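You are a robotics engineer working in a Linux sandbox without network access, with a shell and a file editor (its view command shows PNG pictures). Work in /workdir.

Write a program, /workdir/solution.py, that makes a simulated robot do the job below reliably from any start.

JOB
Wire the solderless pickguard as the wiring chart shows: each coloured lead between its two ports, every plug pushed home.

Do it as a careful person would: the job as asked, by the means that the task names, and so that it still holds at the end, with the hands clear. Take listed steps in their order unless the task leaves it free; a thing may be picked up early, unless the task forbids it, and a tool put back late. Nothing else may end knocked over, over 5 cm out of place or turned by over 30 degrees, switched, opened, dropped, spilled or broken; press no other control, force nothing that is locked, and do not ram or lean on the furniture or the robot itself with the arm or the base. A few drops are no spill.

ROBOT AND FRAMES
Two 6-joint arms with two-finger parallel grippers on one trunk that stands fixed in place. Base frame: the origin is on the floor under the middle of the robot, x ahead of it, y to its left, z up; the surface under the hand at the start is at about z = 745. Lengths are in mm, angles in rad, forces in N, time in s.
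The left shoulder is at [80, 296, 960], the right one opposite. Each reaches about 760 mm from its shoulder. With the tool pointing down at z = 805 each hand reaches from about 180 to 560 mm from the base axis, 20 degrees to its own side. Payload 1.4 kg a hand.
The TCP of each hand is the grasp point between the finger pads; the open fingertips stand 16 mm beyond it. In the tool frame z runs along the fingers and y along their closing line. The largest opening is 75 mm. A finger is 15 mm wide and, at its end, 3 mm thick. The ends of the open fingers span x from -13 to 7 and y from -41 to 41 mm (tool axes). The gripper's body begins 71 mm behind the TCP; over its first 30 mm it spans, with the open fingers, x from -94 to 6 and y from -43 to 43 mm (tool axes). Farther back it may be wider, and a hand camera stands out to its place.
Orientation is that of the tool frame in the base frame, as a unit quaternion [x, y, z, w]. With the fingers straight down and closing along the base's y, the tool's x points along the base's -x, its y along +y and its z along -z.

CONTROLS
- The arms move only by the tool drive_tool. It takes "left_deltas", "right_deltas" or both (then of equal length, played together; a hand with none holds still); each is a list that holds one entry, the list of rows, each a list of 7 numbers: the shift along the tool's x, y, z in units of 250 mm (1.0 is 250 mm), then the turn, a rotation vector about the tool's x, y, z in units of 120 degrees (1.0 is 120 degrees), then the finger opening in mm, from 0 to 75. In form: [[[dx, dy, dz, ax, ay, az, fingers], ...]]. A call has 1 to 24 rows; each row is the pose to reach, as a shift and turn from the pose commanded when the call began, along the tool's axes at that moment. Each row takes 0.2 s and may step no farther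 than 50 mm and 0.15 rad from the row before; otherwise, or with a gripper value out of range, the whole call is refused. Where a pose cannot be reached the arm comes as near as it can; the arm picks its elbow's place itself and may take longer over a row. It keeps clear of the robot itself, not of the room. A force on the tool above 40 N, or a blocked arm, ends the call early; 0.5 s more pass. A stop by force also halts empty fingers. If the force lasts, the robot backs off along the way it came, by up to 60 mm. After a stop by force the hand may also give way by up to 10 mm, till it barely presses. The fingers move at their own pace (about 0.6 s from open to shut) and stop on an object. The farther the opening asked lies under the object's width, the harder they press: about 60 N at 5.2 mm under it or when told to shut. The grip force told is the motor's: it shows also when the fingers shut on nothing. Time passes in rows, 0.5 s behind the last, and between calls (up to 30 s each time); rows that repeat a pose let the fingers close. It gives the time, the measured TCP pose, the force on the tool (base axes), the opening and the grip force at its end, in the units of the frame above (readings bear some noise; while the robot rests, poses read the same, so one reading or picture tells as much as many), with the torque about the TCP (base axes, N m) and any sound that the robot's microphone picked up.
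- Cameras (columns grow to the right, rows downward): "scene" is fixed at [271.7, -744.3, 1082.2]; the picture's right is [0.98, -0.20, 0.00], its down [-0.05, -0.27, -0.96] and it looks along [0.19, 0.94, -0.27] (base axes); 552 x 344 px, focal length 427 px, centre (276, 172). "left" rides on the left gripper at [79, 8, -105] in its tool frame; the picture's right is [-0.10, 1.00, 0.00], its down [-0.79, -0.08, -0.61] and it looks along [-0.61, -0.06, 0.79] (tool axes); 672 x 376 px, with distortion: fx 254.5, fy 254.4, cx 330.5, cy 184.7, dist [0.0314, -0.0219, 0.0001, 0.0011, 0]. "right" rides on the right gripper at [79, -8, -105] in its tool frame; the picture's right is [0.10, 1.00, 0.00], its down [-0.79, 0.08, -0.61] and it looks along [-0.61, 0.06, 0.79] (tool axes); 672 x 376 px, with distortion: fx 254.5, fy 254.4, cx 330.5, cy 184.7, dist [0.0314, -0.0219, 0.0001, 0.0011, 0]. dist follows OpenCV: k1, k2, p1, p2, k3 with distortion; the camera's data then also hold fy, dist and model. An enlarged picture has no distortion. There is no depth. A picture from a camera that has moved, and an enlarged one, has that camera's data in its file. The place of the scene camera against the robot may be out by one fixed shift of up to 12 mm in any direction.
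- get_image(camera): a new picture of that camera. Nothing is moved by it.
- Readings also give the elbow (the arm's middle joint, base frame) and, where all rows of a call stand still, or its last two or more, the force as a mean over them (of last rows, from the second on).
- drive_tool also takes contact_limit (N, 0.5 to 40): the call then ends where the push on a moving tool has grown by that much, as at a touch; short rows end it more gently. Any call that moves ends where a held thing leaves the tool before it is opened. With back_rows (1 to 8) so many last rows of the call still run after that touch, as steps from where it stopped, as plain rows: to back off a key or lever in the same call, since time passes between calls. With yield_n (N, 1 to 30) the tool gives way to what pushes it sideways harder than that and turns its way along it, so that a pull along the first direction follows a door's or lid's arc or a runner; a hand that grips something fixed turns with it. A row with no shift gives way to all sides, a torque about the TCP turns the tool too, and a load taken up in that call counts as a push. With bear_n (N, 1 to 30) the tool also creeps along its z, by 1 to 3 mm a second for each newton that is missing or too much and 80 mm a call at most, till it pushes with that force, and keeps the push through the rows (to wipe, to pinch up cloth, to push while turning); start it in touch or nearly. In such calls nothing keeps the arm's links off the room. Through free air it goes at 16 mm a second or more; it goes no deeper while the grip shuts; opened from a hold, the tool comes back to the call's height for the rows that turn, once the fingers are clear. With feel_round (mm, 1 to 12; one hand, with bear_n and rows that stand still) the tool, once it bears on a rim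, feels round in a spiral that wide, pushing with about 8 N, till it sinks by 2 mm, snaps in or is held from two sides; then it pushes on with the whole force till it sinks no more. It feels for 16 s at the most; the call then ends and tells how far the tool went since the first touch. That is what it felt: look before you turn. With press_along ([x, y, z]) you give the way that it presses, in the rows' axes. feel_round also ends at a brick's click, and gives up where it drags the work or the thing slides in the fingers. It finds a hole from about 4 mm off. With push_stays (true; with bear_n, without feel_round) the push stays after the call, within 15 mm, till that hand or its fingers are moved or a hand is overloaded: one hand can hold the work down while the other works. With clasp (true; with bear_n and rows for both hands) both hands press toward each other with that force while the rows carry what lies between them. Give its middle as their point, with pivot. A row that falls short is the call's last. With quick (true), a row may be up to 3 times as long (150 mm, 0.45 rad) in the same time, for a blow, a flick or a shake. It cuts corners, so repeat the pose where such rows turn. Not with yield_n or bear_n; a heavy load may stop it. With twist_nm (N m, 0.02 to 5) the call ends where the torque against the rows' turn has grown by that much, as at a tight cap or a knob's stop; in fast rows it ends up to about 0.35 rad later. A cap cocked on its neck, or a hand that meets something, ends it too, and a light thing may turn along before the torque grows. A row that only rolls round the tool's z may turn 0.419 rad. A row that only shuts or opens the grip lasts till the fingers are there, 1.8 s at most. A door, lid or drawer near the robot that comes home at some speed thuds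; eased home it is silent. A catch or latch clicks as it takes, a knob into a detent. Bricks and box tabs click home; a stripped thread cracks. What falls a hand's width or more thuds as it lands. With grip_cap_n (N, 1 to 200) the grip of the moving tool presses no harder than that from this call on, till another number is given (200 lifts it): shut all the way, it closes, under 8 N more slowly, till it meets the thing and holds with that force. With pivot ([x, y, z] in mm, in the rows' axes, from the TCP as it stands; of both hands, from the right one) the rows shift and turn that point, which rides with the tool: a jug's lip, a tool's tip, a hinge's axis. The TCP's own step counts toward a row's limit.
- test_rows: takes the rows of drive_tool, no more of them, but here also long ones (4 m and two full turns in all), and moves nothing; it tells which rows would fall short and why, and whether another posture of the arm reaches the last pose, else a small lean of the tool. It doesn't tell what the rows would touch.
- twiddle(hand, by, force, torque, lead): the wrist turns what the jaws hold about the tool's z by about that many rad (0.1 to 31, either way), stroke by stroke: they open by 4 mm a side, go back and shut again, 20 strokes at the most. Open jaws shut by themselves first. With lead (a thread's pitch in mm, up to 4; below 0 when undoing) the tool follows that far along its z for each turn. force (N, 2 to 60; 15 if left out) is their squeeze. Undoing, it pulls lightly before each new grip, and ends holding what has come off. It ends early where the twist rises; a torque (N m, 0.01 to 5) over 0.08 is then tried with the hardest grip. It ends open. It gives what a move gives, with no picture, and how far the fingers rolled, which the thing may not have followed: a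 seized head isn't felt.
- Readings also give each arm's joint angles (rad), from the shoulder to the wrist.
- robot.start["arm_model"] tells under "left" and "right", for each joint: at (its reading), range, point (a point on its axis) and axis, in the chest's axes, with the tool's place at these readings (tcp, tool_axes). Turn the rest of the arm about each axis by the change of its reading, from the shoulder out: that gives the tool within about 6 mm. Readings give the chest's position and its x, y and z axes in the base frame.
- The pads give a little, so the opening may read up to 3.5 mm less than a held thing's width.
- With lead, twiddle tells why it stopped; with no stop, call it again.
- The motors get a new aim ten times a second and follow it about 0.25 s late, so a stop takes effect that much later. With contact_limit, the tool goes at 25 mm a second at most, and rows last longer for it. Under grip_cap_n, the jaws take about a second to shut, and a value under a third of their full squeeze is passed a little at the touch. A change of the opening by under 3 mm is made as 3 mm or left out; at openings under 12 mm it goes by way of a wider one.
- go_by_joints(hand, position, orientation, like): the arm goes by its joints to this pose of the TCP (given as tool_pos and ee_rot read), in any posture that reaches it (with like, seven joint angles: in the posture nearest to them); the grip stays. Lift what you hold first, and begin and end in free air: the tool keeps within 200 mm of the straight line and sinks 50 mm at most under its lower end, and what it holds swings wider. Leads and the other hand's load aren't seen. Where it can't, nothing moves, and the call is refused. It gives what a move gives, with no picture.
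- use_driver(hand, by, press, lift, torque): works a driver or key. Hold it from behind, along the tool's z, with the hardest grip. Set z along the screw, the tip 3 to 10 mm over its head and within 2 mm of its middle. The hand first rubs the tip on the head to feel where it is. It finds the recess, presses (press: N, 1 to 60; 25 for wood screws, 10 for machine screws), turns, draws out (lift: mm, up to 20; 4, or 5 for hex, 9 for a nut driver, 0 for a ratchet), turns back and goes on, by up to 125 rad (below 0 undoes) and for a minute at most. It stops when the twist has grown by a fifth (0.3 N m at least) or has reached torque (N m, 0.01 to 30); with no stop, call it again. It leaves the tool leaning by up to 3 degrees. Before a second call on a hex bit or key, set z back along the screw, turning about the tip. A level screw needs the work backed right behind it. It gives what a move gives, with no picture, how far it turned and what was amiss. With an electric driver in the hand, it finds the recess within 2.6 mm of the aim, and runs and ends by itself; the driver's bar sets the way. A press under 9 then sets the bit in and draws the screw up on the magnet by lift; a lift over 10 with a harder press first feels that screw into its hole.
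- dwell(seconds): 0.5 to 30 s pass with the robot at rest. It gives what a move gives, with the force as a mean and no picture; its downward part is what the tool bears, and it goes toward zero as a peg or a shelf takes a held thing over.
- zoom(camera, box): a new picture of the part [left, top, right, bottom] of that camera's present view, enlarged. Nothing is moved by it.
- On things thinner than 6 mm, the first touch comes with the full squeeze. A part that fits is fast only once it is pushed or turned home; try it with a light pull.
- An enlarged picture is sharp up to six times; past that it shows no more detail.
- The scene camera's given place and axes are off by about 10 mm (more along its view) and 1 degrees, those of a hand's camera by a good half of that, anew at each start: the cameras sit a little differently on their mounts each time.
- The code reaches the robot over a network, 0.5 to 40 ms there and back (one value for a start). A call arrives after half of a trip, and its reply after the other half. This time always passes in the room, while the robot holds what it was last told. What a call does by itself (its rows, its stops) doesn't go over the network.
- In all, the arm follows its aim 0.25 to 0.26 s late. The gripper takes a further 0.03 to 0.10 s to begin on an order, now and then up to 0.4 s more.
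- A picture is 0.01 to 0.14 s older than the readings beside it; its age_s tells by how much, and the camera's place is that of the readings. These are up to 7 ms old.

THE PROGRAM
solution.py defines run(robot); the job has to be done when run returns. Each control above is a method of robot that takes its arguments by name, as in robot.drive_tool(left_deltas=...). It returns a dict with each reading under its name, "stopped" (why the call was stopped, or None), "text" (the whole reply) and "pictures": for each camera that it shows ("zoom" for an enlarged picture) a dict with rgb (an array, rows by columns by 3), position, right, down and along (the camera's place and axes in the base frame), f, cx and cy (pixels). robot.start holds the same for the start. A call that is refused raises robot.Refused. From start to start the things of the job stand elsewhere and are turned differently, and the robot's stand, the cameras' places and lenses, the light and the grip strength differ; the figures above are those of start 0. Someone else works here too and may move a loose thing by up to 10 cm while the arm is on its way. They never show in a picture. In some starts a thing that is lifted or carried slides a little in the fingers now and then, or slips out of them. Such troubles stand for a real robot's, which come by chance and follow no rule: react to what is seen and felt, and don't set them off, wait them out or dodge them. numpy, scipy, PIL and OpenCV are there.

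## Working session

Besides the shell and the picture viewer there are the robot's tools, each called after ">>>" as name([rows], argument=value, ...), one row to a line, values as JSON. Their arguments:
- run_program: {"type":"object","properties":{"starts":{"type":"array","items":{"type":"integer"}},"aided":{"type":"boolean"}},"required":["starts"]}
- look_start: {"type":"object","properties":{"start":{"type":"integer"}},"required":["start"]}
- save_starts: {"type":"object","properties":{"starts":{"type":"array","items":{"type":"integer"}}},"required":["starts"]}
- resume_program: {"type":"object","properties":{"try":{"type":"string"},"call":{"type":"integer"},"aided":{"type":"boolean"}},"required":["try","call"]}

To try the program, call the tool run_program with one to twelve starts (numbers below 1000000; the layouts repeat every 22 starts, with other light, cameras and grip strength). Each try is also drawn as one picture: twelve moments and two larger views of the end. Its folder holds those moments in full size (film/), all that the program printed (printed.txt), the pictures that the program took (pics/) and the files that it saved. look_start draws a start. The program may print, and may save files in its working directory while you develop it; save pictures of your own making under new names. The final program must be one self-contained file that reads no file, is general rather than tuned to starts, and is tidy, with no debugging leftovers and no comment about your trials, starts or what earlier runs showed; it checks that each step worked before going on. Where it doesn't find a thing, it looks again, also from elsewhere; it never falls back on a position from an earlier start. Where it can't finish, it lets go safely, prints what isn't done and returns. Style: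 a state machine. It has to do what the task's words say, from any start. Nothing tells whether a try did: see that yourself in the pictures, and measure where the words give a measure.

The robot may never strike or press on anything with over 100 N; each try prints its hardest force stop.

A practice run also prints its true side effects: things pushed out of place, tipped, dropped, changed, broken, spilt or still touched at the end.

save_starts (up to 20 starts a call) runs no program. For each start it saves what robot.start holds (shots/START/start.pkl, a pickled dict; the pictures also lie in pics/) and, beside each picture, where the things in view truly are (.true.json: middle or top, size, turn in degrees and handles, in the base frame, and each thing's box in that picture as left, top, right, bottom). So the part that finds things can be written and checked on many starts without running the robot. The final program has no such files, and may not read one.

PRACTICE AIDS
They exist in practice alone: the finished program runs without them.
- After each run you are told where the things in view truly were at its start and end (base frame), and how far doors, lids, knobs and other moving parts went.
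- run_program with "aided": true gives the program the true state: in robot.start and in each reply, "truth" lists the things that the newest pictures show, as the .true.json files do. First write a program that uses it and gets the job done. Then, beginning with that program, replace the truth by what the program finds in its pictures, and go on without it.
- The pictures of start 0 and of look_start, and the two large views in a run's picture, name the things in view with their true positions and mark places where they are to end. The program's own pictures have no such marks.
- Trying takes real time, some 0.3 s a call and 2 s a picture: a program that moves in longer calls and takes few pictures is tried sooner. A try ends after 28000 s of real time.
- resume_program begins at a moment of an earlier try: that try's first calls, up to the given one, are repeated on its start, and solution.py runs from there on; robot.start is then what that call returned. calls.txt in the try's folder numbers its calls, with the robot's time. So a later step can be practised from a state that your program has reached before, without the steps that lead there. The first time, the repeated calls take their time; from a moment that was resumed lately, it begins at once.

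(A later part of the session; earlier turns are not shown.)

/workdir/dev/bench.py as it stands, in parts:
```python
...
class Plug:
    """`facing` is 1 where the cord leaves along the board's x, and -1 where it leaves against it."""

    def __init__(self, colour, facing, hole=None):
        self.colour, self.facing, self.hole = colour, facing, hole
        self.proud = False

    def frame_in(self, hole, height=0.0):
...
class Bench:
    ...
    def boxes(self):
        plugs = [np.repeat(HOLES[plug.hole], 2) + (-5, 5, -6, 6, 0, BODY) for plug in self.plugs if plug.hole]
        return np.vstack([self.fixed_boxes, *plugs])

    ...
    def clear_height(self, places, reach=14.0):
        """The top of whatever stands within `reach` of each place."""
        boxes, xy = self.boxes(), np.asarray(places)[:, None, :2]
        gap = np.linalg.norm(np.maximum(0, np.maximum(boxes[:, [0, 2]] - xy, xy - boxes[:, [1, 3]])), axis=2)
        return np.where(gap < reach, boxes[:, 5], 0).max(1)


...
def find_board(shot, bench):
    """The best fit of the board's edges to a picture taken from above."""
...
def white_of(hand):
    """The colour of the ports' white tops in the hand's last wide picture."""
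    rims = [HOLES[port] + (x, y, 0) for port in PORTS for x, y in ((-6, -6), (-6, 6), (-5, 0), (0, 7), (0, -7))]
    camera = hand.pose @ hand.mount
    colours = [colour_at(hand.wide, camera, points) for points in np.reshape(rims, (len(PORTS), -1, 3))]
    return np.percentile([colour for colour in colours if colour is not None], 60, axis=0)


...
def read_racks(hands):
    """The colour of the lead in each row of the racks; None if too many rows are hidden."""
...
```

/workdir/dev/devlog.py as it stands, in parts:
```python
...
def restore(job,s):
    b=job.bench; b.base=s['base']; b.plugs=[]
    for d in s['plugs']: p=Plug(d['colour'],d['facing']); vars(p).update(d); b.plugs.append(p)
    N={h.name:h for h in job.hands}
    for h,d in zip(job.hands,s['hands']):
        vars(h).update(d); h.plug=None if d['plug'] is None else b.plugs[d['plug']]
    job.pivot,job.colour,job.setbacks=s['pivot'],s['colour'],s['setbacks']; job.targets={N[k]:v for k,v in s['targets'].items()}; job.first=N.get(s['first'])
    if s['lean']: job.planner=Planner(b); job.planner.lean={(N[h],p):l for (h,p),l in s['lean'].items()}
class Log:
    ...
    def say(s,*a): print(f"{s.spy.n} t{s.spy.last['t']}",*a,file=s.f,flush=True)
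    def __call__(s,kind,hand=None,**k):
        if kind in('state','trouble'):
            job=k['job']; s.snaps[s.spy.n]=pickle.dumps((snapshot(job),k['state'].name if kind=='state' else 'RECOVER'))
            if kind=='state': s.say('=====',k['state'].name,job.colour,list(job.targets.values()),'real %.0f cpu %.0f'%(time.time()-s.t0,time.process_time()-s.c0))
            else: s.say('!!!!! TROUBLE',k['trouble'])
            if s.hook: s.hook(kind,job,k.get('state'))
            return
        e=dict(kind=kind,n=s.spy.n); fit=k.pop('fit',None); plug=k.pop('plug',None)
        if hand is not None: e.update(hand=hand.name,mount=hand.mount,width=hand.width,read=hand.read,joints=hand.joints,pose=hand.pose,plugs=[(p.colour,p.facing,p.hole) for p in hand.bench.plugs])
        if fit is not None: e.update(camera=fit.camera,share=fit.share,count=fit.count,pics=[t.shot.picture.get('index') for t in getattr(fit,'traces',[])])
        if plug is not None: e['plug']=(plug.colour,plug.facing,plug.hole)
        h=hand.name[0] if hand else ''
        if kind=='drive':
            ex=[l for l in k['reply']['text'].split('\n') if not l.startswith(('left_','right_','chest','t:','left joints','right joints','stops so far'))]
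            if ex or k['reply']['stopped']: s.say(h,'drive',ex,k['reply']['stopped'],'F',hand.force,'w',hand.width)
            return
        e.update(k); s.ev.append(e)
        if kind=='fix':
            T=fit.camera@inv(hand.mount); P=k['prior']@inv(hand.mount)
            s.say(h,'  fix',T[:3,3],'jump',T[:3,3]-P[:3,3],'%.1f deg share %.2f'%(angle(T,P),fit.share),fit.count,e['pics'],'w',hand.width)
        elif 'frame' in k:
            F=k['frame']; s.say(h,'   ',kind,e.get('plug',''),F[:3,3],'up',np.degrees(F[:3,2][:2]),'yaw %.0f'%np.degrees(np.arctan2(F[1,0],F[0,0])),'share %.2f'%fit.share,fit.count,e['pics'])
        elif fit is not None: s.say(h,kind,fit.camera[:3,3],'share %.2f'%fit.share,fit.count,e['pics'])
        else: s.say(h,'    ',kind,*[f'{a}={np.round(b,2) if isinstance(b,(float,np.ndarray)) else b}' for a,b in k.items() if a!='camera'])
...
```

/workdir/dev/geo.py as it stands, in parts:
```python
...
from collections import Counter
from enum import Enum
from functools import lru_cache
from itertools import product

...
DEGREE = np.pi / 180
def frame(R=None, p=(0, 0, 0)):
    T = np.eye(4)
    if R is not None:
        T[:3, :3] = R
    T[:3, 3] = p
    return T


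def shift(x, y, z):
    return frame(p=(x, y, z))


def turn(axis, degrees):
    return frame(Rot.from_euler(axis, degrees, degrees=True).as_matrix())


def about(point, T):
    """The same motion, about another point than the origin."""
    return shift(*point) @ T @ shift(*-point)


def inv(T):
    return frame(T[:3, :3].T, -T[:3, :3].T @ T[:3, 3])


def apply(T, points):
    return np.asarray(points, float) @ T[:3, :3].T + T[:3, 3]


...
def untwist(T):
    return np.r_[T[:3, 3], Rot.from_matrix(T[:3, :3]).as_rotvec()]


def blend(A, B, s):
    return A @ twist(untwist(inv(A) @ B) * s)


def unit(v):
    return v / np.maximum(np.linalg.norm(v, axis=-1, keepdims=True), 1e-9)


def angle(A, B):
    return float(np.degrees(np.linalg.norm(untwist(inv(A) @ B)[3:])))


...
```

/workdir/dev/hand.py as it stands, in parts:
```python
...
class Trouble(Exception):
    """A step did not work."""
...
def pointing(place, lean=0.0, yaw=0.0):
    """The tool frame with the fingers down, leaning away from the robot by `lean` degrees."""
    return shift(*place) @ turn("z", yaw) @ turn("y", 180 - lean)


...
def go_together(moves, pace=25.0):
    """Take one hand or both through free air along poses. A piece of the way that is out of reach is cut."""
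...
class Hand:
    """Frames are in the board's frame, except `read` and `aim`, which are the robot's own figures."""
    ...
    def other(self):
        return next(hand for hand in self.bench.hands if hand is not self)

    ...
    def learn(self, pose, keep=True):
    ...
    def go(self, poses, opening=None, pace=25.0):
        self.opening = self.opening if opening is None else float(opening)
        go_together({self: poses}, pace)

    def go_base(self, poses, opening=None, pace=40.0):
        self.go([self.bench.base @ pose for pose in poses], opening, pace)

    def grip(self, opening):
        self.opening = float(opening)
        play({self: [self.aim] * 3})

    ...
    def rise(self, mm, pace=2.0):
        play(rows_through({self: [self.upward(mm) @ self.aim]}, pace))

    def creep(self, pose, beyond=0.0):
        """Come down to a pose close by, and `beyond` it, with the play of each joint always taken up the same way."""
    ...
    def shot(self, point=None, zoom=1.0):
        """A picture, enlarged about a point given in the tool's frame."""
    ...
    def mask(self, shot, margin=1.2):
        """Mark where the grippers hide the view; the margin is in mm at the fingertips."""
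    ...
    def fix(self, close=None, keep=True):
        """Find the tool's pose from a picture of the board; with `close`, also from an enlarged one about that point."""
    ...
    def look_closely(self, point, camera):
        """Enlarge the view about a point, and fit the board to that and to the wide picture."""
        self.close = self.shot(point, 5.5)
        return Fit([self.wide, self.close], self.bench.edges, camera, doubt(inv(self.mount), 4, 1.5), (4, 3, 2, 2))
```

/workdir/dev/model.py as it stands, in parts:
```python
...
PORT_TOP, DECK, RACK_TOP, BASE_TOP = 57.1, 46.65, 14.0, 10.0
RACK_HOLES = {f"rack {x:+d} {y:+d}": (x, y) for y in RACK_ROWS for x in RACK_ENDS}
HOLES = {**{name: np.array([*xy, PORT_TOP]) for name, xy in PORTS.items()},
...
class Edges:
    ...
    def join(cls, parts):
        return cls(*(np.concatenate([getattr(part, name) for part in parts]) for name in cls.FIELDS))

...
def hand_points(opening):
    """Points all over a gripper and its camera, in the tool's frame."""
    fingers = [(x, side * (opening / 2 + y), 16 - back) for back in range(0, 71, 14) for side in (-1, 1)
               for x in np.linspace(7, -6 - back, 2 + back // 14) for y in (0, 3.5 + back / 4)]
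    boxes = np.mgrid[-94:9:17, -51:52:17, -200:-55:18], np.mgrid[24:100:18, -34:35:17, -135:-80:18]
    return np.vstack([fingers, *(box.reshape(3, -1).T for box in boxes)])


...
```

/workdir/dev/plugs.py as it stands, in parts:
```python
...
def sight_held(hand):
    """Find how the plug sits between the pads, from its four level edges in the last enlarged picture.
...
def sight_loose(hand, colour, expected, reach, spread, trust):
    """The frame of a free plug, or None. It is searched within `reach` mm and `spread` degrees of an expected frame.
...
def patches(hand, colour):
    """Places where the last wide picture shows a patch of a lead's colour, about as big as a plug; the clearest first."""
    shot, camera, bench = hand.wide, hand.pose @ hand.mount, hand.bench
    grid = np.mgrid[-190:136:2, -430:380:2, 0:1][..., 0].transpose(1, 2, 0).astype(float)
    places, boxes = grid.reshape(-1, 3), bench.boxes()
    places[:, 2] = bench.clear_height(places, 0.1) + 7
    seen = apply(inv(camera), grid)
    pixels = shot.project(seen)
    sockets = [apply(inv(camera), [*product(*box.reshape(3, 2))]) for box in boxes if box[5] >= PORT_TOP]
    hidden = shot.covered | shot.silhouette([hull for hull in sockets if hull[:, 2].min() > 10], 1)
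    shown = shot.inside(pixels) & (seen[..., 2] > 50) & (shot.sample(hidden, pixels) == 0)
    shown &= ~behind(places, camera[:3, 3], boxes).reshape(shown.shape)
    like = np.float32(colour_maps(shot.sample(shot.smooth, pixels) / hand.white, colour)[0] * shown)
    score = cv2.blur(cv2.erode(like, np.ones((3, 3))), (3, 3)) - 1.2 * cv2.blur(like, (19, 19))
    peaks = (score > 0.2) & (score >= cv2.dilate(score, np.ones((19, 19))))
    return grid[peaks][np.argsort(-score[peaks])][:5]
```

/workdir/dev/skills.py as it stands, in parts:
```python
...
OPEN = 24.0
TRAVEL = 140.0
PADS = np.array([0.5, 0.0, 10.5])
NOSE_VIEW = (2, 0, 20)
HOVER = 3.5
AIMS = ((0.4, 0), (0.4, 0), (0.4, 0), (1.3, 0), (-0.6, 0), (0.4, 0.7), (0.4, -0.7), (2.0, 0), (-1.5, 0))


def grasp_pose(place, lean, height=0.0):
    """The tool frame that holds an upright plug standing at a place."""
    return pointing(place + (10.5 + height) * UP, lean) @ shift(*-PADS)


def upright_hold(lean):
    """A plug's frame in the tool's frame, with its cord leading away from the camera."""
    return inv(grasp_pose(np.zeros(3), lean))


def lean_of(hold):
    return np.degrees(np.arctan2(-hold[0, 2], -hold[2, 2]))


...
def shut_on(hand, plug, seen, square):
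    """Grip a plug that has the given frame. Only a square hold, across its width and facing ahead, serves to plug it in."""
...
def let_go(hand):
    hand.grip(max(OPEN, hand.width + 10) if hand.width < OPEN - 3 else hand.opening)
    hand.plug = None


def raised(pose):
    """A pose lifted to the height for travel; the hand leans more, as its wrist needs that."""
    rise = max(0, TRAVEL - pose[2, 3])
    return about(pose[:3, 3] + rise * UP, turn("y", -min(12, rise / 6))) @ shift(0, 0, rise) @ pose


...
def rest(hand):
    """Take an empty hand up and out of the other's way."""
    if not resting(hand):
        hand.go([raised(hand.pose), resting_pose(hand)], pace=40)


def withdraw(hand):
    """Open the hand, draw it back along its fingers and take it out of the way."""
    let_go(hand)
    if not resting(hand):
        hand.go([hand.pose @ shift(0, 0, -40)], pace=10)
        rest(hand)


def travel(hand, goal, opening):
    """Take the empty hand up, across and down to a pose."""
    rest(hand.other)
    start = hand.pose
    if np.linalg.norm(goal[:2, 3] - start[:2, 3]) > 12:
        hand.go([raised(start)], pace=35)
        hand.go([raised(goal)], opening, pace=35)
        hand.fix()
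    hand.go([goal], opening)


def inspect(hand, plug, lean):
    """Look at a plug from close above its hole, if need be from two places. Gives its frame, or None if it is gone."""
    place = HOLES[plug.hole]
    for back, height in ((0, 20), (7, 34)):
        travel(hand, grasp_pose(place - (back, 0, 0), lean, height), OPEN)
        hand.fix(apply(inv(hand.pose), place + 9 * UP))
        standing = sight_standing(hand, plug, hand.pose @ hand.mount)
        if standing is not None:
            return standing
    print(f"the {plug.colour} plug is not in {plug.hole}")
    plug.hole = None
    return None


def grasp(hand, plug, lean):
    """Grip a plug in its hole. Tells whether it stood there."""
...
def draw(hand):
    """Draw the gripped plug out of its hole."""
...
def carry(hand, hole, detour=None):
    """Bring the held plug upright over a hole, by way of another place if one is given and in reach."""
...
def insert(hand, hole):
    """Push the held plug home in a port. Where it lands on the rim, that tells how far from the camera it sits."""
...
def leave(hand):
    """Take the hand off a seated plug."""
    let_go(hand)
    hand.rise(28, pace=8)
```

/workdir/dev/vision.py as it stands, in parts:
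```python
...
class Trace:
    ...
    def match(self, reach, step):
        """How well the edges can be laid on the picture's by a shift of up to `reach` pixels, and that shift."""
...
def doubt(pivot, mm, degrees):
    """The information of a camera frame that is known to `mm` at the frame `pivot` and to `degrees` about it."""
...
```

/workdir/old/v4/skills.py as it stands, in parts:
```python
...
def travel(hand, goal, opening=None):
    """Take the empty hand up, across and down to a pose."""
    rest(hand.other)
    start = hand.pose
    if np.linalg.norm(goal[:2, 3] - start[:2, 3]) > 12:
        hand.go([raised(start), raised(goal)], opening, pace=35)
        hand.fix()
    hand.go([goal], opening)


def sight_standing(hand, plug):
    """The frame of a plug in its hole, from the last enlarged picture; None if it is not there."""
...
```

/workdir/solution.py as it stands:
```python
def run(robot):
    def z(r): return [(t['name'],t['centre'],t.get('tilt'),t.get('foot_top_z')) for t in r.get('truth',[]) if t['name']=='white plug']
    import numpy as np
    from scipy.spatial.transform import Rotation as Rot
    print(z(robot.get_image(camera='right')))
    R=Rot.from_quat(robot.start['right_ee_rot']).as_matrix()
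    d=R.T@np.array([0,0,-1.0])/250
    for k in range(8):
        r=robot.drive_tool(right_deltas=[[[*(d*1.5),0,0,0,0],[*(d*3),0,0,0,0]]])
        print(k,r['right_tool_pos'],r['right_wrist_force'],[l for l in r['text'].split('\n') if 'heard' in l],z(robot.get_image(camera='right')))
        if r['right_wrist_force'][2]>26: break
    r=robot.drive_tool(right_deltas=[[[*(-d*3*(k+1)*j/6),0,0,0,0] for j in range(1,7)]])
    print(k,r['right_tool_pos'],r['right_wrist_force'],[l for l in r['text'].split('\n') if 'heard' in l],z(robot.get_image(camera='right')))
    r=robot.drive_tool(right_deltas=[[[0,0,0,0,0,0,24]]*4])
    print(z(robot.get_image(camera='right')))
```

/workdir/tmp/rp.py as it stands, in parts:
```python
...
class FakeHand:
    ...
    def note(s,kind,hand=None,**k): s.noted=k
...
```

```bash
cd /workdir/dev; python - <<'EOF'
s=open('skills.py').read()
s=s.replace("    hand.grip(max(OPEN, hand.width + 10) if hand.width < OPEN - 3 else hand.opening)\n","    hand.grip(max(OPEN, hand.opening))\n")
s=s.replace("""        hand.go([raised(start)], pace=35)
        hand.go([raised(goal)], opening, pace=35)
""","""        hand.go([raised(start), raised(goal)], opening, pace=35)
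""")
s=s.replace('''HOVER = 3.5
''','''HOVER = 3.5
LEANS = (12, 16, 20, 24, 28, 32)
''')
open('skills.py','w').write(s)
EOF
cat > pair.py <<'EOF'
from skills import *

# ---------------------------------------------------------------------------
# Taking both plugs of a lead, one in each hand
# ---------------------------------------------------------------------------

BEND = 21.0
APART = 104.0


def lift_clear(hand, centre=None):
    """Raise the held plug, in an arc about the other end of its cord if that is known, till that end hangs free."""
    start = hand.pose
    boot = apply(start @ hand.hold, BOOT)
    if boot[2] > 250:
        return
    centre = boot * (1, 1, 0) + 26 * UP if centre is None else centre
    out, poses = (boot - centre) * (1, 1, 0), []
    for k, (a, radius) in enumerate(((15, 141), (30, 138), (45, 136), (62, 135), (70, 175))):
        place = centre + unit(out) * min(np.linalg.norm(out), radius * np.cos(a * DEGREE)) + radius * np.sin(a * DEGREE) * UP
        step = place - boot + max(0, boot[2] - place[2]) * UP
        poses.append(shift(*step) @ blend(start, pointing(start[:3, 3], 30), k / 5))
    hand.go(poses, pace=12)
    hand.go([pointing(poses[-1][:3, 3] + 70 * UP, 42)], pace=20)


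def present(holder, flipped):
    """Hold the lead high with the fingers level, and so that its cord leaves toward the other arm."""
    s = holder.side
    pose = pointing((0, 0, 0), 78) @ turn("z", -78 * s * np.sign(holder.hold[0, 0]) * (-1 if flipped else 1))
    back = -(turn("z", -58 * s) @ pose @ holder.hold)[:3, 0]
    heading = -s * np.clip(s * np.degrees(np.arctan2(back[1], back[0])), 0, 64)
    holder.go_base([shift(460, 150 * s, 1320) @ turn("z", heading) @ pose], pace=25)


def hanging_from(holder):
    """The usual frame of the plug that hangs from a held one: its top faces the other arm."""
    held = holder.pose @ holder.hold
    bend, out = np.arccos(-held[2, 0]), unit(held[:3, 0] * (1, 1, 0))
    boot = apply(held, BOOT) + 2 * BEND * np.sin(bend / 2) * out - (CORD - 5 - 2 * BEND * (1 - np.cos(bend / 2))) * UP
    top = -(holder.bench.base @ turn("z", 58 * holder.side))[:3, 0]
    return frame(np.c_[UP, np.cross(top, UP), top], boot) @ shift(*-BOOT)


def sight_hanging(hand, plug, usual, lean):
    """Bring the free hand before the hanging plug, and find that."""
    for back, reach in ((70, 34), (120, 62)):
        hand.go([usual @ inv(upright_hold(lean)) @ shift(0, 0, -back)], 50, pace=40)
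        seen = sight_loose(hand, plug.colour, usual, reach, 180, 0.05)
        if seen is not None:
            return seen
    raise Trouble(f"the {plug.colour} plug is not seen hanging from its cord")


def arrangements(hand, hanging):
    """Ways to reach a plug that hangs askew: how good each is, the motion of the whole lead, and the hand's lean."""
    holder, middle = hand.other, apply(hanging, MIDDLE)
    for lean in LEANS[::2]:
        poses = [hanging @ inv(upright_hold(lean)) @ shift(0, 0, -back) for back in (0, 70)]
        gap = min(cdist(apply(holder.pose, hand_points(11)), apply(pose, hand_points(40))).min() for pose in poses)
        for degrees, aside in product(range(-100, 101, 20), (0, 110)) if gap > 18 else ():
            motion = shift(0, aside * hand.side, 0) @ about(middle, turn("z", degrees))
            room = min(holder.room(motion @ holder.pose), 0.3)
            if room > 0.05:
                room = min(room, *(hand.room(motion @ pose) for pose in poses))
            if room > 0.05:
                yield room + min(gap, 40) / 200 - abs(degrees) / 1000 - aside / 2000, motion, lean


def arrange(hand, plug, hanging):
    """Turn the lead so that the free hand can reach a plug that hangs askew. Gives the plug's frame, and the lean."""
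    _, motion, lean = max(arrangements(hand, hanging), key=lambda option: option[0], default=(0, None, 0))
    if motion is None:
        raise Trouble(f"the {plug.colour} plug hangs out of reach")
    hand.bench.note('arrange', hand, lean=lean, motion=untwist(about(-apply(hanging, MIDDLE), motion)))  # DEV
    hand.go([hand.pose @ shift(0, 0, -70)], pace=30)
    hand.other.go([motion @ hand.other.pose], pace=20)
    hanging = motion @ hanging
    goal = hanging @ inv(upright_hold(lean)) @ shift(0, 0, -70)
    middle = apply(hanging, MIDDLE)
    way = [blend(hand.pose, goal, share) for share in (0.2, 0.4, 0.6, 0.8)]
    hand.go([*(frame(pose[:3, :3], middle + 130 * unit(pose[:3, 3] - middle)) for pose in way), goal], pace=25)
    seen = sight_loose(hand, plug.colour, hanging, 28, 60, 0.1)
    if seen is None:
        raise Trouble(f"the {plug.colour} plug is lost from sight")
    return seen, lean


def close_in(hand, plug, seen, pose_for, opening):
    """Bring the pads round a free plug by sight; pose_for(frame) gives the tool's pose for that. Gives the plug's frame."""
    for step in range(8):
        goal = pose_for(seen)
        miss = apply(inv(hand.pose) @ goal, PADS) - PADS
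        if (np.abs(miss) < (2.0, 3.0, 1.3)).all():
            break
        if step < 2:
            hand.go([goal @ shift(0, 0, -30 * (step == 0))], opening, pace=12)
        else:
            hand.creep(hand.pose @ shift(*miss))
        seen = sight_loose(hand, plug.colour, seen, 10, 40, 0.15)
        if seen is None:
            raise Trouble(f"the {plug.colour} plug is lost from sight")
    return seen


def catch(hand, plug, lean):
    """Grip the plug that hangs from the other hand, from its top."""
    usual = hanging_from(hand.other)
    seen = sight_hanging(hand, plug, usual, lean)
    if angle(seen, usual) > 40:
        seen, lean = arrange(hand, plug, seen)
    seen = close_in(hand, plug, seen, lambda seen: seen @ inv(upright_hold(lean)), 36)
    shut_on(hand, plug, seen, True)
    plug.facing = 1
    hand.close = hand.shot(NOSE_VIEW, 5.5)
    sight_held(hand)


def part_hands(holder, catcher):
    """Take the hands from one above the other to side by side."""
    s, base = holder.side, holder.bench.base
    go_together({holder: [base @ pointing((460, 135 * s, 1220), 65, -25 * s) @ turn("z", 10 * s)],
                 catcher: [base @ pointing((460, 40 * s, 1160), 85, 40 * s)]})


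def bring_down(first, hole):
    """Take both plugs down to the board: the first hand's over the hole, the other's beside it."""
    second = first.other
    pose = lambda hand, place, tilt: shift(*(HOLES[hole] + place)) @ turn("x", -tilt * hand.side) @ inv(hand.hold)
    for swing in np.radians((0, 20, 40)):
        x, y = -APART * np.sin(swing), APART * np.cos(swing) * second.side
        waiting = pose(second, (x, y, 80), 26), pose(second, (x, y, 50), 32)
        if min(map(second.room, waiting)) > 0.08:
            break
    go_together({first: [pose(first, 75 * UP, 12)], second: [waiting[0]]})
    second.fix()
    first.fix()
    go_together({first: [pose(first, 24 * UP, 0)], second: [waiting[1]]})
    first.fix()


def lay_down(hand):
    """Let go of a plug from just above the board, or above the free front of its base if it is held high."""
    place = (hand.pose @ hand.hold)[:3, 3]
    place[:2] = (-105, 70 + 45 * hand.side) if place[2] > TRAVEL else place[:2]
    place[2] = hand.bench.clear_height([place], 30)[0] + NOSE + 6
    hand.go([raised(grasp_pose(place, 20)), grasp_pose(place, 20)][place[2] + 60 > hand.pose[2, 3]:], pace=15)
    withdraw(hand)


# ---------------------------------------------------------------------------
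# Picking up a plug that lies loose
# ---------------------------------------------------------------------------


def top_grasps(hand, lying):
    """Tool poses that grip a lying plug from above across two flat sides, each after its cost."""
    middle, points = apply(lying, MIDDLE), hand_points(OPEN + 2)
    for axis, lean in product((*lying[:3, 1:3].T, *-lying[:3, 1:3].T), (0, 12, 24)):
        yaw = np.degrees(np.arctan2(-axis[0], axis[1]))
        pose = shift(*middle) @ turn("y", -lean) @ pointing((0, 0, 0), 0, yaw) @ shift(0, 0, -12)
        skew, hull = np.degrees(np.arccos(min(1, pose[:3, 1] @ axis))), apply(pose, points)
        lift = max(0, (hand.bench.clear_height(hull, 2) + 1.5 - hull[:, 2]).max())
        pose = shift(0, 0, lift) @ pose
        if skew < 35 and lift < 5 and min(hand.room(pose @ shift(0, 0, -back)) for back in (0, 50)) > 0.06:
            yield lift + skew / 8 + abs(yaw) / 60, pose


def best_grasp(hands, lying):
    """The hand and the tool pose that best grip a lying plug; None if there are none."""
    options = [(cost + abs(apply(inv(hand.bench.base), pose[:3, 3])[1] - 200 * hand.side) / 200, hand, pose)
               for hand in hands for cost, pose in top_grasps(hand, lying)]
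    return min(options, key=lambda option: option[0])[1:] if options else None


def loose_plugs(hand, colour):
    """The frames of the plugs of a colour that lie in the hand's view."""
    hand.fix()
    found = [sight_loose(hand, colour, shift(*(place - MIDDLE)), 14, 180, 0) for place in patches(hand, colour)]
    return [lying for lying in found if lying is not None]


def pick_up(hand, plug, lying, pose):
    """Grip a lying plug, for which a tool pose has been chosen from afar. The hold is a makeshift one."""
    travel(hand, pose @ shift(0, 0, -50), OPEN + 2)
    hand.fix()
    lying = sight_loose(hand, plug.colour, lying, 18, 180, 0.05)
    choice = None if lying is None else best_grasp([hand], lying)
    if choice is None:
        raise Trouble(f"the {plug.colour} plug cannot be gripped where it lies")
    pose_for = lambda seen: shift(*(apply(seen, MIDDLE) - apply(lying, MIDDLE))) @ choice[1]
    shut_on(hand, plug, close_in(hand, plug, lying, pose_for, OPEN + 2), False)
EOF
python - <<'EOF'
s=open('plugs.py').read()
a=s.index("    grid = np.mgrid[-190:136:2"); b=s.index("    seen = apply(inv(camera), grid)")
s=s[:a]+"""    flat, boxes = np.mgrid[-190:136:2, -430:380:2].reshape(2, -1).T, bench.boxes()
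    places = np.c_[flat, bench.clear_height(flat, 0.1) + 7]
    grid = places.reshape(163, -1, 3)
"""+s[b:]
open('plugs.py','w').write(s)
EOF
```

```text
(no output)
```

```bash
cd /workdir/dev; python - <<'EOF'
s=open('pair.py').read()
a=s.index("def lift_clear"); b=s.index("def hanging_from")
s=s[:a]+'''def lift_clear(hand, centre=None):
    """Raise the held plug, in an arc about the other end of its cord if that is known, till that end hangs free."""
    start = hand.pose
    boot, lean = apply(start @ hand.hold, BOOT), np.degrees(np.arctan2(start[0, 2], -start[2, 2]))
    if boot[2] > 250:
        return
    centre = boot * (1, 1, 0) + 26 * UP if centre is None else centre
    out, poses = (boot - centre) * (1, 1, 0), []
    for k, (a, radius) in enumerate(((15, 141), (30, 138), (45, 136), (62, 135), (70, 175))):
        place = centre + unit(out) * min(np.linalg.norm(out), radius * np.cos(a * DEGREE))
        place[2] = max(boot[2], centre[2] + radius * np.sin(a * DEGREE))
        poses.append(shift(*(place - boot)) @ blend(start, pointing(start[:3, 3], lean + 15), k / 5))
    hand.go(poses, pace=12)
    hand.go([pointing(poses[-1][:3, 3] + 70 * UP, lean + 27)], pace=20)


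def present(holder, setbacks):
    """Hold the lead high, with the fingers level and the cord leaving toward the other arm; after setbacks, otherwise."""
    s, flip = holder.side, -1 if setbacks % 3 == 2 else 1
    pose = pointing((0, 0, 0), 78) @ turn("z", -78 * s * flip * np.sign(holder.hold[0, 0]))
    back = -(turn("z", -58 * s) @ pose @ holder.hold)[:3, 0]
    heading = -s * np.clip(s * np.degrees(np.arctan2(back[1], back[0])), 0, 64)
    holder.go_base([shift(460, 150 * s, 1320 - 40 * (setbacks % 2)) @ turn("z", heading) @ pose], pace=25)


'''+s[b:]
a=s.index("def lay_down"); b=s.index("# -----",a)
s=s[:a]+'''def lay_down(hand):
    """Let go of a plug from just above the board, or above the free front of its base if it is held high."""
    place = (hand.pose @ hand.hold)[:3, 3]
    if place[2] > TRAVEL:
        place[:2] = -105, 70 + 45 * hand.side
        hand.go([grasp_pose(place * (1, 1, 0), 40, 250)])
    place[2] = hand.bench.clear_height([place], 30)[0] + NOSE + 6
    hand.go([grasp_pose(place, 20)], pace=15)
    withdraw(hand)


'''+s[b:]
open('pair.py','w').write(s)
s=open('geo.py').read()
s=s.replace("from enum import Enum\n","from contextlib import contextmanager\nfrom enum import Enum\n")
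open('geo.py','w').write(s)
EOF
cat > plan.py <<'EOF'
from pair import *

# ---------------------------------------------------------------------------
# Planning. Where a hand cannot reach a port, it puts its plug into a free one
# for the time being, and the plugs are then moved on one at a time.
# ---------------------------------------------------------------------------

CATCH_LEAN = 24


def least_lean(hand, place):
    """The least lean with which a hand works at a place; None if it is out of reach."""
    for lean in LEANS:
        if all(hand.room(shift(5, 0, 0) @ grasp_pose(place, lean, height)) > 0.1 for height in (30, 0)):
            return lean
    return None


def spans(a, b):
    """Whether a cord is long enough for plugs in these two ports."""
    return np.linalg.norm(HOLES[a] - HOLES[b]) < CORD - 30


def middle_of(colour):
    return sum(HOLES[port] for port in CHART[colour]) / 2


def outward(colour):
    """The side of the board, along its y, on which the slack of a lead is laid."""
    return 1 if middle_of(colour)[1] > 0 else -1


class Planner:
    def __init__(self, bench):
        self.hands, self.to_base = bench.hands, inv(bench.base)
        self.lean = {(hand, port): least_lean(hand, HOLES[port]) for hand in self.hands for port in PORTS}

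    @contextmanager
    def reaching(self, hand, port):
        """Where a hand falls short of a port, it has to lean more there, or to leave that port to the other."""
        try:
            yield
        except OutOfReach:
            self.lean[hand, port] = next((lean for lean in LEANS if lean > (self.lean[hand, port] or 99) + 4), None)
            self.walks.cache_clear()
            raise

    def leftward(self, place):
        return apply(self.to_base, place)[1]

    def nearest_hand(self, place):
        """The lean and the hand that best reach a place."""
        options = [(least_lean(hand, place) or 99, hand) for hand in self.hands]
        lean, hand = min(options, key=lambda option: (option[0], -option[1].side * self.leftward(place)))
        if lean not in LEANS:
            raise Trouble("a plug is out of reach")
        return lean, hand

    def mover(self, a, b):
        """The lean and the hand that take a plug from one port to another; None if neither hand can."""
        options = [(max(self.lean[hand, a], self.lean[hand, b]), hand) for hand in self.hands
                   if self.lean[hand, a] and self.lean[hand, b]]
        side = self.leftward((HOLES[a] + HOLES[b]) / 2)
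        return min(options, key=lambda option: (option[0], -option[1].side * side), default=None)

    @lru_cache(None)
    def walks(self, goal, taken):
        """For each pair of ports that a lead's plugs may stand in: the cost of going on to the goal, and the next pair."""
        best, queue = {}, [(0.0, goal, goal), (0.0, goal[::-1], goal)]
        free = [port for port in PORTS if port not in taken]
        movers = {pair: self.mover(*pair) for pair in product(PORTS, PORTS)}
        while queue:
            cost, pair, after = heapq.heappop(queue)
            if pair in best:
                continue
            best[pair] = cost, after
            for k, port in product((0, 1), free):
                moved, fixed = pair[k], pair[1 - k]
                before = (fixed, port) if k else (port, fixed)
                if before not in best and port not in pair and spans(port, fixed) and movers[port, moved]:
                    crosses = (PORTS[port][1] > PORTS[fixed][1]) != (PORTS[moved][1] > PORTS[fixed][1])
                    heapq.heappush(queue, (cost + 1 + 0.6 * crosses + movers[port, moved][0] / 100, before, pair))
        return best

    def ports_for(self, hand):
        """The ports that a hand can serve, with the plug as it holds it or may catch it, and the lean for each."""
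        limit = max(LEANS[0], lean_of(hand.hold) + 3.9) if hand.plug else CATCH_LEAN
        return {port: self.lean[hand, port] for port in PORTS if (self.lean[hand, port] or 99) <= limit}

    def first_ports(self, colour, taken, left, right):
        """The best two ports to put a lead's plugs into first, among those given for each hand."""
        options = [(cost + 0.6 * (PORTS[a][1] < PORTS[b][1]) + (left[a] + right[b]) / 100, (a, b))
                   for (a, b), (cost, _) in self.walks(CHART[colour], taken).items()
                   if a in left and b in right and taken.isdisjoint((a, b))]
        if not options:
            raise Trouble(f"the ports of the {colour} lead are out of reach")
        return min(options)[1]

    def order(self):
        """Each side of the board from the outside in, so that no slack lies on a free port; the farther side first."""
        last, *others = sorted(CHART, key=lambda colour: abs(middle_of(colour)[1]))
        farther = 1 if self.leftward(np.zeros(3)) > 0 else -1
        return [*sorted(others[::-1], key=lambda colour: outward(colour) != farther), last]


def doubtful(planner, plugs, side):
    """Those plugs on one side of the board that do not show well down in their ports, seen from above."""
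    place = np.array([-75, 40 if side > 0 else -90, 170])
    hand = planner.nearest_hand(place * (1, 1, 0.3))[1]
    travel(hand, pointing(place, 15), 75)
    hand.fix()
    for plug in plugs:
        if (HOLES[plug.hole][1] + 30) * side > 0:
            fit = hand.look_closely(apply(inv(hand.pose), HOLES[plug.hole] + 9 * UP), hand.pose @ hand.mount)
            standing = sight_standing(hand, plug, fit.camera)
            if standing is None or standing[2, 3] > PORT_TOP + 0.7:
                yield plug
EOF
cat > machine.py <<'EOF'
from plan import *

# ---------------------------------------------------------------------------
# The state machine
# ---------------------------------------------------------------------------

State = Enum("State", "CALIBRATE LOCATE SURVEY CHOOSE TAKE FETCH LIFT CATCH LOWER SEAT WALK PRESS CHECK RECOVER FINISH DONE")
MAX_SETBACKS, MAX_PRESSES = 8, 2
BOARD_LOOKOUTS = ((320, 125, 975), (390, 105, 1000), (260, 105, 1000), (330, 230, 1000))
RACK_LOOKOUTS = ((-45, 190, 220), (-90, 150, 220), (-20, 230, 220))
PLUG_LOOKOUTS = ((-60, 280, 190), (-110, 150, 220), (0, 200, 190), (-60, 60, 190))


class Job:
    """Each state is the method of its name, and returns the next state."""

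    def __init__(self, robot):
        self.robot, self.bench = robot, Bench()
        self.hands = self.bench.hands = [Hand(robot, name, self.bench) for name in ("left", "right")]
        self.planner, self.setbacks = None, Counter()
        self.colour, self.targets, self.first, self.pivot = None, {}, None, None

    def run(self):
        state = State.CALIBRATE
        while state is not State.DONE:
            self.bench.note('state', job=self, state=state)  # DEV
            try:
                state = getattr(self, state.name.lower())()
            except (Trouble, self.robot.Refused) as trouble:
                print(f"{state.name}: {trouble}")
                self.bench.note('trouble', job=self, trouble=trouble)  # DEV
                self.setbacks[self.colour] += 1
                state = State.RECOVER if self.setbacks[self.colour] < MAX_SETBACKS + 3 else State.FINISH

    @property
    def lead(self):
        return [plug for plug in self.bench.plugs if plug.colour == self.colour]

    @property
    def holders(self):
        return [hand for hand in self.hands if hand.plug]

    def wired(self, colour):
        return {plug.hole for plug in self.bench.plugs if plug.colour == colour} == set(CHART[colour])

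    def taken_ports(self):
        return frozenset(plug.hole for plug in self.bench.plugs if plug.colour != self.colour and plug.hole in PORTS)

    def choose_ports(self):
        """Choose the port for each hand. A plug whose partner is on its way stays where it is."""
        staying = {plug.hole: 0 for plug in self.lead if plug.hole in PORTS and self.holders}
        options = [staying if staying and not hand.plug else self.planner.ports_for(hand) for hand in self.hands]
        self.targets = dict(zip(self.hands, self.planner.first_ports(self.colour, self.taken_ports(), *options)))

    def lean_for(self, hand):
        return self.planner.lean[hand, self.targets[hand]] or CATCH_LEAN

    def calibrate(self):
        """Find how each camera sits on its gripper."""
        waiting = self.hands
        for lean in (20, 45, 5):
            go_together({hand: [self.bench.base @ pointing((290, 330 * hand.side, 990), lean)] for hand in waiting}, pace=40)
            waiting = [hand for hand in waiting if not hand.calibrate()]
            if not waiting:
                break
        return State.LOCATE

    def locate(self):
        """Find the board."""
        for x, y, z in BOARD_LOOKOUTS:
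            go_together({hand: [self.bench.base @ pointing((x, y * hand.side, z), 5)] for hand in self.hands}, pace=40)
            fits = {hand: find_board(hand.mask(hand.shot(), 3), self.bench) for hand in self.hands}
            poses = {hand: fit.camera @ inv(hand.mount) for hand, fit in fits.items() if fit}
            boards = [hand.read @ inv(pose) for hand, pose in poses.items()]
            if boards:
                board = blend(boards[0], boards[-1], 0.5)
                self.bench.base = inv(shift(*board[:3, 3]) @ turn("z", np.arctan2(board[1, 0], board[0, 0]) / DEGREE))
                for hand, pose in poses.items():
                    self.bench.note('board', hand, fit=fits[hand])  # DEV
                    hand.learn(pose)
                return State.SURVEY
        raise Trouble("the pickguard is not seen")

    def survey(self):
        """Find which lead belongs to which row of the racks."""
        for x, y, z in RACK_LOOKOUTS:
            go_together({hand: [pointing((x, y * hand.side, z), 5)] for hand in self.hands}, pace=40)
            for hand in self.hands:
                hand.fix()
                hand.white = white_of(hand)
            colours = read_racks(self.hands)
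            if colours:
                self.bench.plugs = [Plug(colour, 1 if x < 0 else -1, f"rack {x:+d} {y:+d}")
                                    for colour, y in zip(colours, RACK_ROWS) for x in RACK_ENDS]
                self.planner = Planner(self.bench)
                return State.CHOOSE
        raise Trouble("the leads are not seen")

    def choose(self):
        """Choose the next lead, and what it needs."""
        todo = [colour for colour in self.planner.order() if self.setbacks[colour] < MAX_SETBACKS]
        proud = {plug.colour for plug in self.bench.plugs if plug.proud and plug.presses < MAX_PRESSES}
        self.colour = next((colour for colour in todo if not self.wired(colour) or colour in proud), None)
        if self.colour is None:
            return State.CHECK
        if all(plug.hole in PORTS for plug in self.lead):
            return State.PRESS if self.wired(self.colour) else State.WALK
        self.choose_ports()
        return State.TAKE

    def take(self):
        """Draw one plug of the lead out of its hole."""
        plug = min(self.lead, key=lambda plug: (plug.hole is None, plug.facing < 0))
        if plug.hole is None:
            return State.FETCH
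        place = HOLES[plug.hole]
        self.pivot = place * (-0.9, 1, 1) + BOOT[2] * UP if plug.hole in RACK_HOLES else None
        lean, hand = self.planner.nearest_hand(place)
        if not grasp(hand, plug, max(lean, self.lean_for(hand))):
            return State.TAKE
        draw(hand)
        return State.LIFT

    def fetch(self):
        """Search for a lead with both plugs loose, first on the side of its rack, and pick one plug up."""
        skip = self.setbacks[self.colour] % len(PLUG_LOOKOUTS)
        for x, y, z in PLUG_LOOKOUTS[skip:] + PLUG_LOOKOUTS[:skip]:
            for hand in self.hands[::1 if self.lead[0].row > 0 else -1]:
                lookout = pointing((x, y * hand.side, z), 12)
                if hand.room(lookout) < 0.05:
                    continue
                travel(hand, lookout, 75)
                found = loose_plugs(hand, self.colour)
                grasps = [(*option, lying) for lying in found for option in top_grasps(self.hands, lying)]
                if grasps:
                    _, hand, pose, lying = min(grasps, key=lambda option: option[0])
                    self.pivot = next((apply(other, BOOT) for other in found if other is not lying), None)
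                    pick_up(hand, self.lead[0], lying, pose)
                    return State.LIFT
        raise Trouble(f"no plug of the {self.colour} lead is seen where it can be gripped")

    def lift(self):
        """Lift the held plug till the other one hangs from it."""
        holder, pivot, self.pivot = self.holders[0], self.pivot, None
        self.bench.partner(holder.plug).hole = None
        lift_clear(holder, pivot)
        return State.CATCH

    def catch(self):
        """Grip the hanging plug with the free hand. A plug in a makeshift hold is then let hang in its turn."""
        holder = self.holders[0]
        catcher = holder.other
        present(holder, self.setbacks[self.colour])
        catch(catcher, self.bench.partner(holder.plug), self.lean_for(catcher))
        part_hands(holder, catcher)
        if holder.square:
            return State.LOWER
        holder.go_base([pointing((450, 135 * holder.side, 1110), 50, -15 * holder.side)])
        withdraw(holder)
        return State.CATCH

    def lower(self):
        """Bring both plugs down. The slack will lie on the side of the hand that goes second."""
        self.choose_ports()
        final = set(self.targets.values()) == set(CHART[self.colour])
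        self.first = next(hand for hand in self.hands if (hand.side == outward(self.colour)) != final)
        bring_down(self.first, self.targets[self.first])
        return State.SEAT

    def seat(self):
        """Push one held plug home."""
        hand = self.first if self.first.plug else self.first.other
        port, detour = self.targets[hand], None
        if not hand.other.plug:
            rest(hand.other)
            hand.fix()
            fixed = self.bench.partner(hand.plug).hole
            if hand is self.first and {fixed, port} == set(CHART[self.colour]):
                detour = HOLES[fixed] + (0, (APART - 4) * outward(self.colour), 50)
        with self.planner.reaching(hand, port):
            carry(hand, port, detour)
            insert(hand, port)
        leave(hand)
        return State.SEAT if self.holders else State.CHOOSE

    def walk(self):
        """Draw out a plug that stands in a port for the time being, to move it on."""
        ports = tuple(plug.hole for plug in self.lead)
        walks = self.planner.walks(CHART[self.colour], self.taken_ports())
        if ports not in walks or not self.taken_ports().isdisjoint(CHART[self.colour]):
            raise Trouble(f"the ports of the {self.colour} lead are taken or out of reach")
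        plug, goal = next((plug, goal) for plug, goal in zip(self.lead, walks[ports][1]) if plug.hole != goal)
        lean, self.first = self.planner.mover(plug.hole, goal)
        self.targets[self.first] = goal
        with self.planner.reaching(self.first, plug.hole):
            if not grasp(self.first, plug, lean):
                return State.CHOOSE
        draw(self.first)
        return State.SEAT

    def press(self):
        """Push home a plug that stands proud of its port."""
        plug = next(plug for plug in self.lead if plug.proud and plug.presses < MAX_PRESSES)
        plug.presses, plug.proud = plug.presses + 1, False
        lean, hand = self.planner.nearest_hand(HOLES[plug.hole])
        if grasp(hand, plug, lean):
            press(hand, hand.force[2], NOSE)
            leave(hand)
        return State.CHOOSE

    def check(self):
        """Look whether every plug is well down in its port, from close by where that is in doubt."""
        seated = [plug for plug in self.bench.plugs if plug.hole in PORTS and self.wired(plug.colour)]
        for plug in [plug for side in (1, -1) for plug in doubtful(self.planner, seated, side)]:
            lean, hand = self.planner.nearest_hand(HOLES[plug.hole])
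            standing = inspect(hand, plug, lean)
            plug.proud = standing is not None and standing[2, 3] > PORT_TOP + 0.5
        amiss = [plug for plug in seated if plug.hole is None or plug.proud and plug.presses < MAX_PRESSES]
        self.setbacks.update(plug.colour for plug in amiss)
        return State.CHOOSE if any(self.setbacks[plug.colour] < MAX_SETBACKS for plug in amiss) else State.FINISH

    def recover(self):
        """Find out what the hands still hold, and go on from there."""
        if self.setbacks[None] >= MAX_SETBACKS:
            return State.FINISH
        if self.planner is None:
            return State.LOCATE
        for hand in self.hands:
            hand.grip(hand.opening)
            if hand.width < 7 or hand.plug and hand.plug.hole:
                let_go(hand)
        for hand in self.holders:
            partner = self.bench.partner(hand.plug)
            if not hand.square and (hand.other.plug or partner.hole in PORTS):
                let_go(hand)
        for hand in self.hands:
            if not hand.plug:
                withdraw(hand)
        if self.setbacks[self.colour] >= MAX_SETBACKS:
            self.put_away()
        if len(self.holders) != 1:
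            return State.LOWER if self.holders else State.CHOOSE
        self.first = self.holders[0]
        if self.bench.partner(self.first.plug).hole not in PORTS:
            return State.LIFT
        self.first.rise(np.clip(PORT_TOP + 45 - self.first.pose[2, 3], 0, 25), pace=8)
        self.choose_ports()
        return State.SEAT

    def put_away(self):
        """Give up the lead in hand."""
        for hand in self.holders:
            if hand.other.plug:
                withdraw(hand)
            else:
                lay_down(hand)

    def finish(self):
        """Clear the hands, and tell what is not done."""
        for step in (self.put_away, *(partial(withdraw, hand) for hand in self.hands)):
            try:
                step()
            except (Trouble, self.robot.Refused) as trouble:
                print(f"FINISH: {trouble}")
        undone = [f"the {colour} lead is not wired" for colour in CHART if not self.wired(colour)]
        undone += [f"the {plug.colour} plug in {plug.hole} may not be home" for plug in self.bench.plugs if plug.proud]
        print("Not done: " + "; ".join(undone) + "." if undone else "All leads are wired and pushed home.")
        return State.DONE


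def run(robot):
    Job(robot).run()
EOF
python - <<'EOF'
s=open('geo.py').read()
s=s.replace("from functools import lru_cache\n","from functools import lru_cache, partial\n")
open('geo.py','w').write(s)
s=open('bench.py').read()
s=s.replace("""        self.proud = False
""","""        self.row, self.proud, self.presses = HOLES[hole][1], False, 0
""").replace("def __init__(self, colour, facing, hole=None):","def __init__(self, colour, facing, hole):")
open('bench.py','w').write(s)
s=open('skills.py').read()
s=s.replace("""    plug.hole = None
    return None
""","""    plug.hole, plug.proud = None, False
    return None
""")
open('skills.py','w').write(s)
s=open('pair.py').read()
a=s.index("def top_grasps"); b=s.index("def loose_plugs")
s=s[:a]+'''def top_grasps(hands, lying):
    """Ways to grip a lying plug from above, across two flat sides: the cost of each, the hand and its pose."""
    middle, points, bench = apply(lying, MIDDLE), hand_points(OPEN + 2), hands[0].bench
    for axis, lean in product((*lying[:3, 1:3].T, *-lying[:3, 1:3].T), (0, 12, 24)):
        yaw = np.degrees(np.arctan2(-axis[0], axis[1]))
        pose = shift(*middle) @ turn("y", -lean) @ pointing((0, 0, 0), 0, yaw) @ shift(0, 0, -12)
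        skew, hull = np.degrees(np.arccos(min(1, pose[:3, 1] @ axis))), apply(pose, points)
        lift = max(0, (bench.clear_height(hull, 2) + 1.5 - hull[:, 2]).max())
        pose = shift(0, 0, lift) @ pose
        for hand in hands if skew < 35 and lift < 5 else ():
            room = min(0.3, *(hand.room(pose @ shift(0, 0, -back)) for back in (0, 50)))
            aside = apply(inv(bench.base), middle)[1] * hand.side
            if room > 0.06:
                yield lift + skew / 8 + abs(yaw) / 60 - 5 * room - aside / 200, hand, pose


'''+s[b:]
s=s.replace("""    choice = None if lying is None else best_grasp([hand], lying)
    if choice is None:
        raise Trouble(f"the {plug.colour} plug cannot be gripped where it lies")
    pose_for = lambda seen: shift(*(apply(seen, MIDDLE) - apply(lying, MIDDLE))) @ choice[1]
""","""    grasps = [] if lying is None else list(top_grasps([hand], lying))
    if not grasps:
        raise Trouble(f"the {plug.colour} plug cannot be gripped where it lies")
    pose = min(grasps, key=lambda option: option[0] + angle(option[2], pose) / 30)[2]
    pose_for = lambda seen: shift(*(apply(seen, MIDDLE) - apply(lying, MIDDLE))) @ pose
""")
open('pair.py','w').write(s)
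s=open('devlog.py').read()
s=s.replace("p=Plug(d['colour'],d['facing']);","p=Plug(d['colour'],d['facing'],'NECK');")
s=s.replace("""'share %.2f'%fit.share,fit.count,e['pics'])
        elif fit is not None""","""'share %.2f'%fit.share,fit.count,e['pics'],*(['merit %.2f'%k['merit'],'off %.0f deg'%angle(inv(fit.camera),k['expected']),(inv(fit.camera)-k['expected'])[:3,3]] if 'merit' in k else []))
        elif kind=='held': H=k['hold']; s.say(h,'    held',H[:3,3],'lean %.1f a %.1f t %.1f score %.2f'%(lean_of(H),k['a'],k['t'],k['sc']),k['pics'])
        elif fit is not None""")
open('devlog.py','w').write(s)
EOF
cat > ../tmp/build.py <<'EOF'
import re,sys
mods='geo model vision hand bench plugs skills pair plan machine'.split()
head=open('/workdir/dev/head.txt').read()
parts=[]
for m in mods:
    L=[l for l in open(f'/workdir/dev/{m}.py').read().split('\n') if not l.rstrip().endswith('# DEV') and not re.match(r'from (%s) import \*'%'|'.join(mods),l)]
    parts.append('\n'.join(L).strip('\n'))
open(sys.argv[1] if len(sys.argv)>1 else '/workdir/solution.py','w').write(head+'\n'+'\n\n\n'.join(parts)+'\n')
EOF
cat > head.txt <<'EOF'
"""Wire the solderless pickguard as its chart shows.

The hand cameras find the board, and fix each hand's true pose against it. One hand draws a plug
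from the rack and lifts the lead; the other catches the hanging plug. Both plugs are then lined up
by sight and pushed home, one after the other. At the end every plug is looked at once more.
"""
EOF
cd ..; python tmp/build.py tmp/sol.py; python -m pyflakes tmp/sol.py; wc tmp/sol.py; cat dev/dbg.py
```

```text
 1809 11073 86900 tmp/sol.py
from vision import *
import json,pickle,glob
np.set_printoptions(precision=2,suppress=True,linewidth=220)
def load(k):
    k=k[:-4] if k.endswith('.png') else k
    j=json.load(open(k+'.json')); j['rgb']=cv2.imread(k+'.png')[:,:,::-1]; return Shot(j)
def overlay(fit,name,sc=2):
    ims=[];o=0
    for t in fit.traces:
        im=cv2.resize(t.shot.rgb[:,:,::-1],None,fx=sc,fy=sc,interpolation=cv2.INTER_CUBIC)
        g=((fit.clear>.1)&(np.abs(fit.miss)<.9))[o:o+len(t)];o+=len(t)
        for p,k in zip(t.pixels,g): cv2.circle(im,tuple((p*sc+(sc-1)/2).round().astype(int)),1,(0,255,0) if k else (0,0,255),-1)
        ims.append(im)
    cv2.imwrite(name,np.vstack(ims))
def nominal(h):
    s=1 if h=='left' else -1
    r=unit(np.array([-.097*s,.995,0]));a=unit(np.array([-.609,-.0594*s,.791]));r=unit(r-a*(r@a))
    return frame(np.array([r,np.cross(a,r),a]).T,[79.3,7.8*s,-104.8])
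python3.13: No module named pyflakes
```

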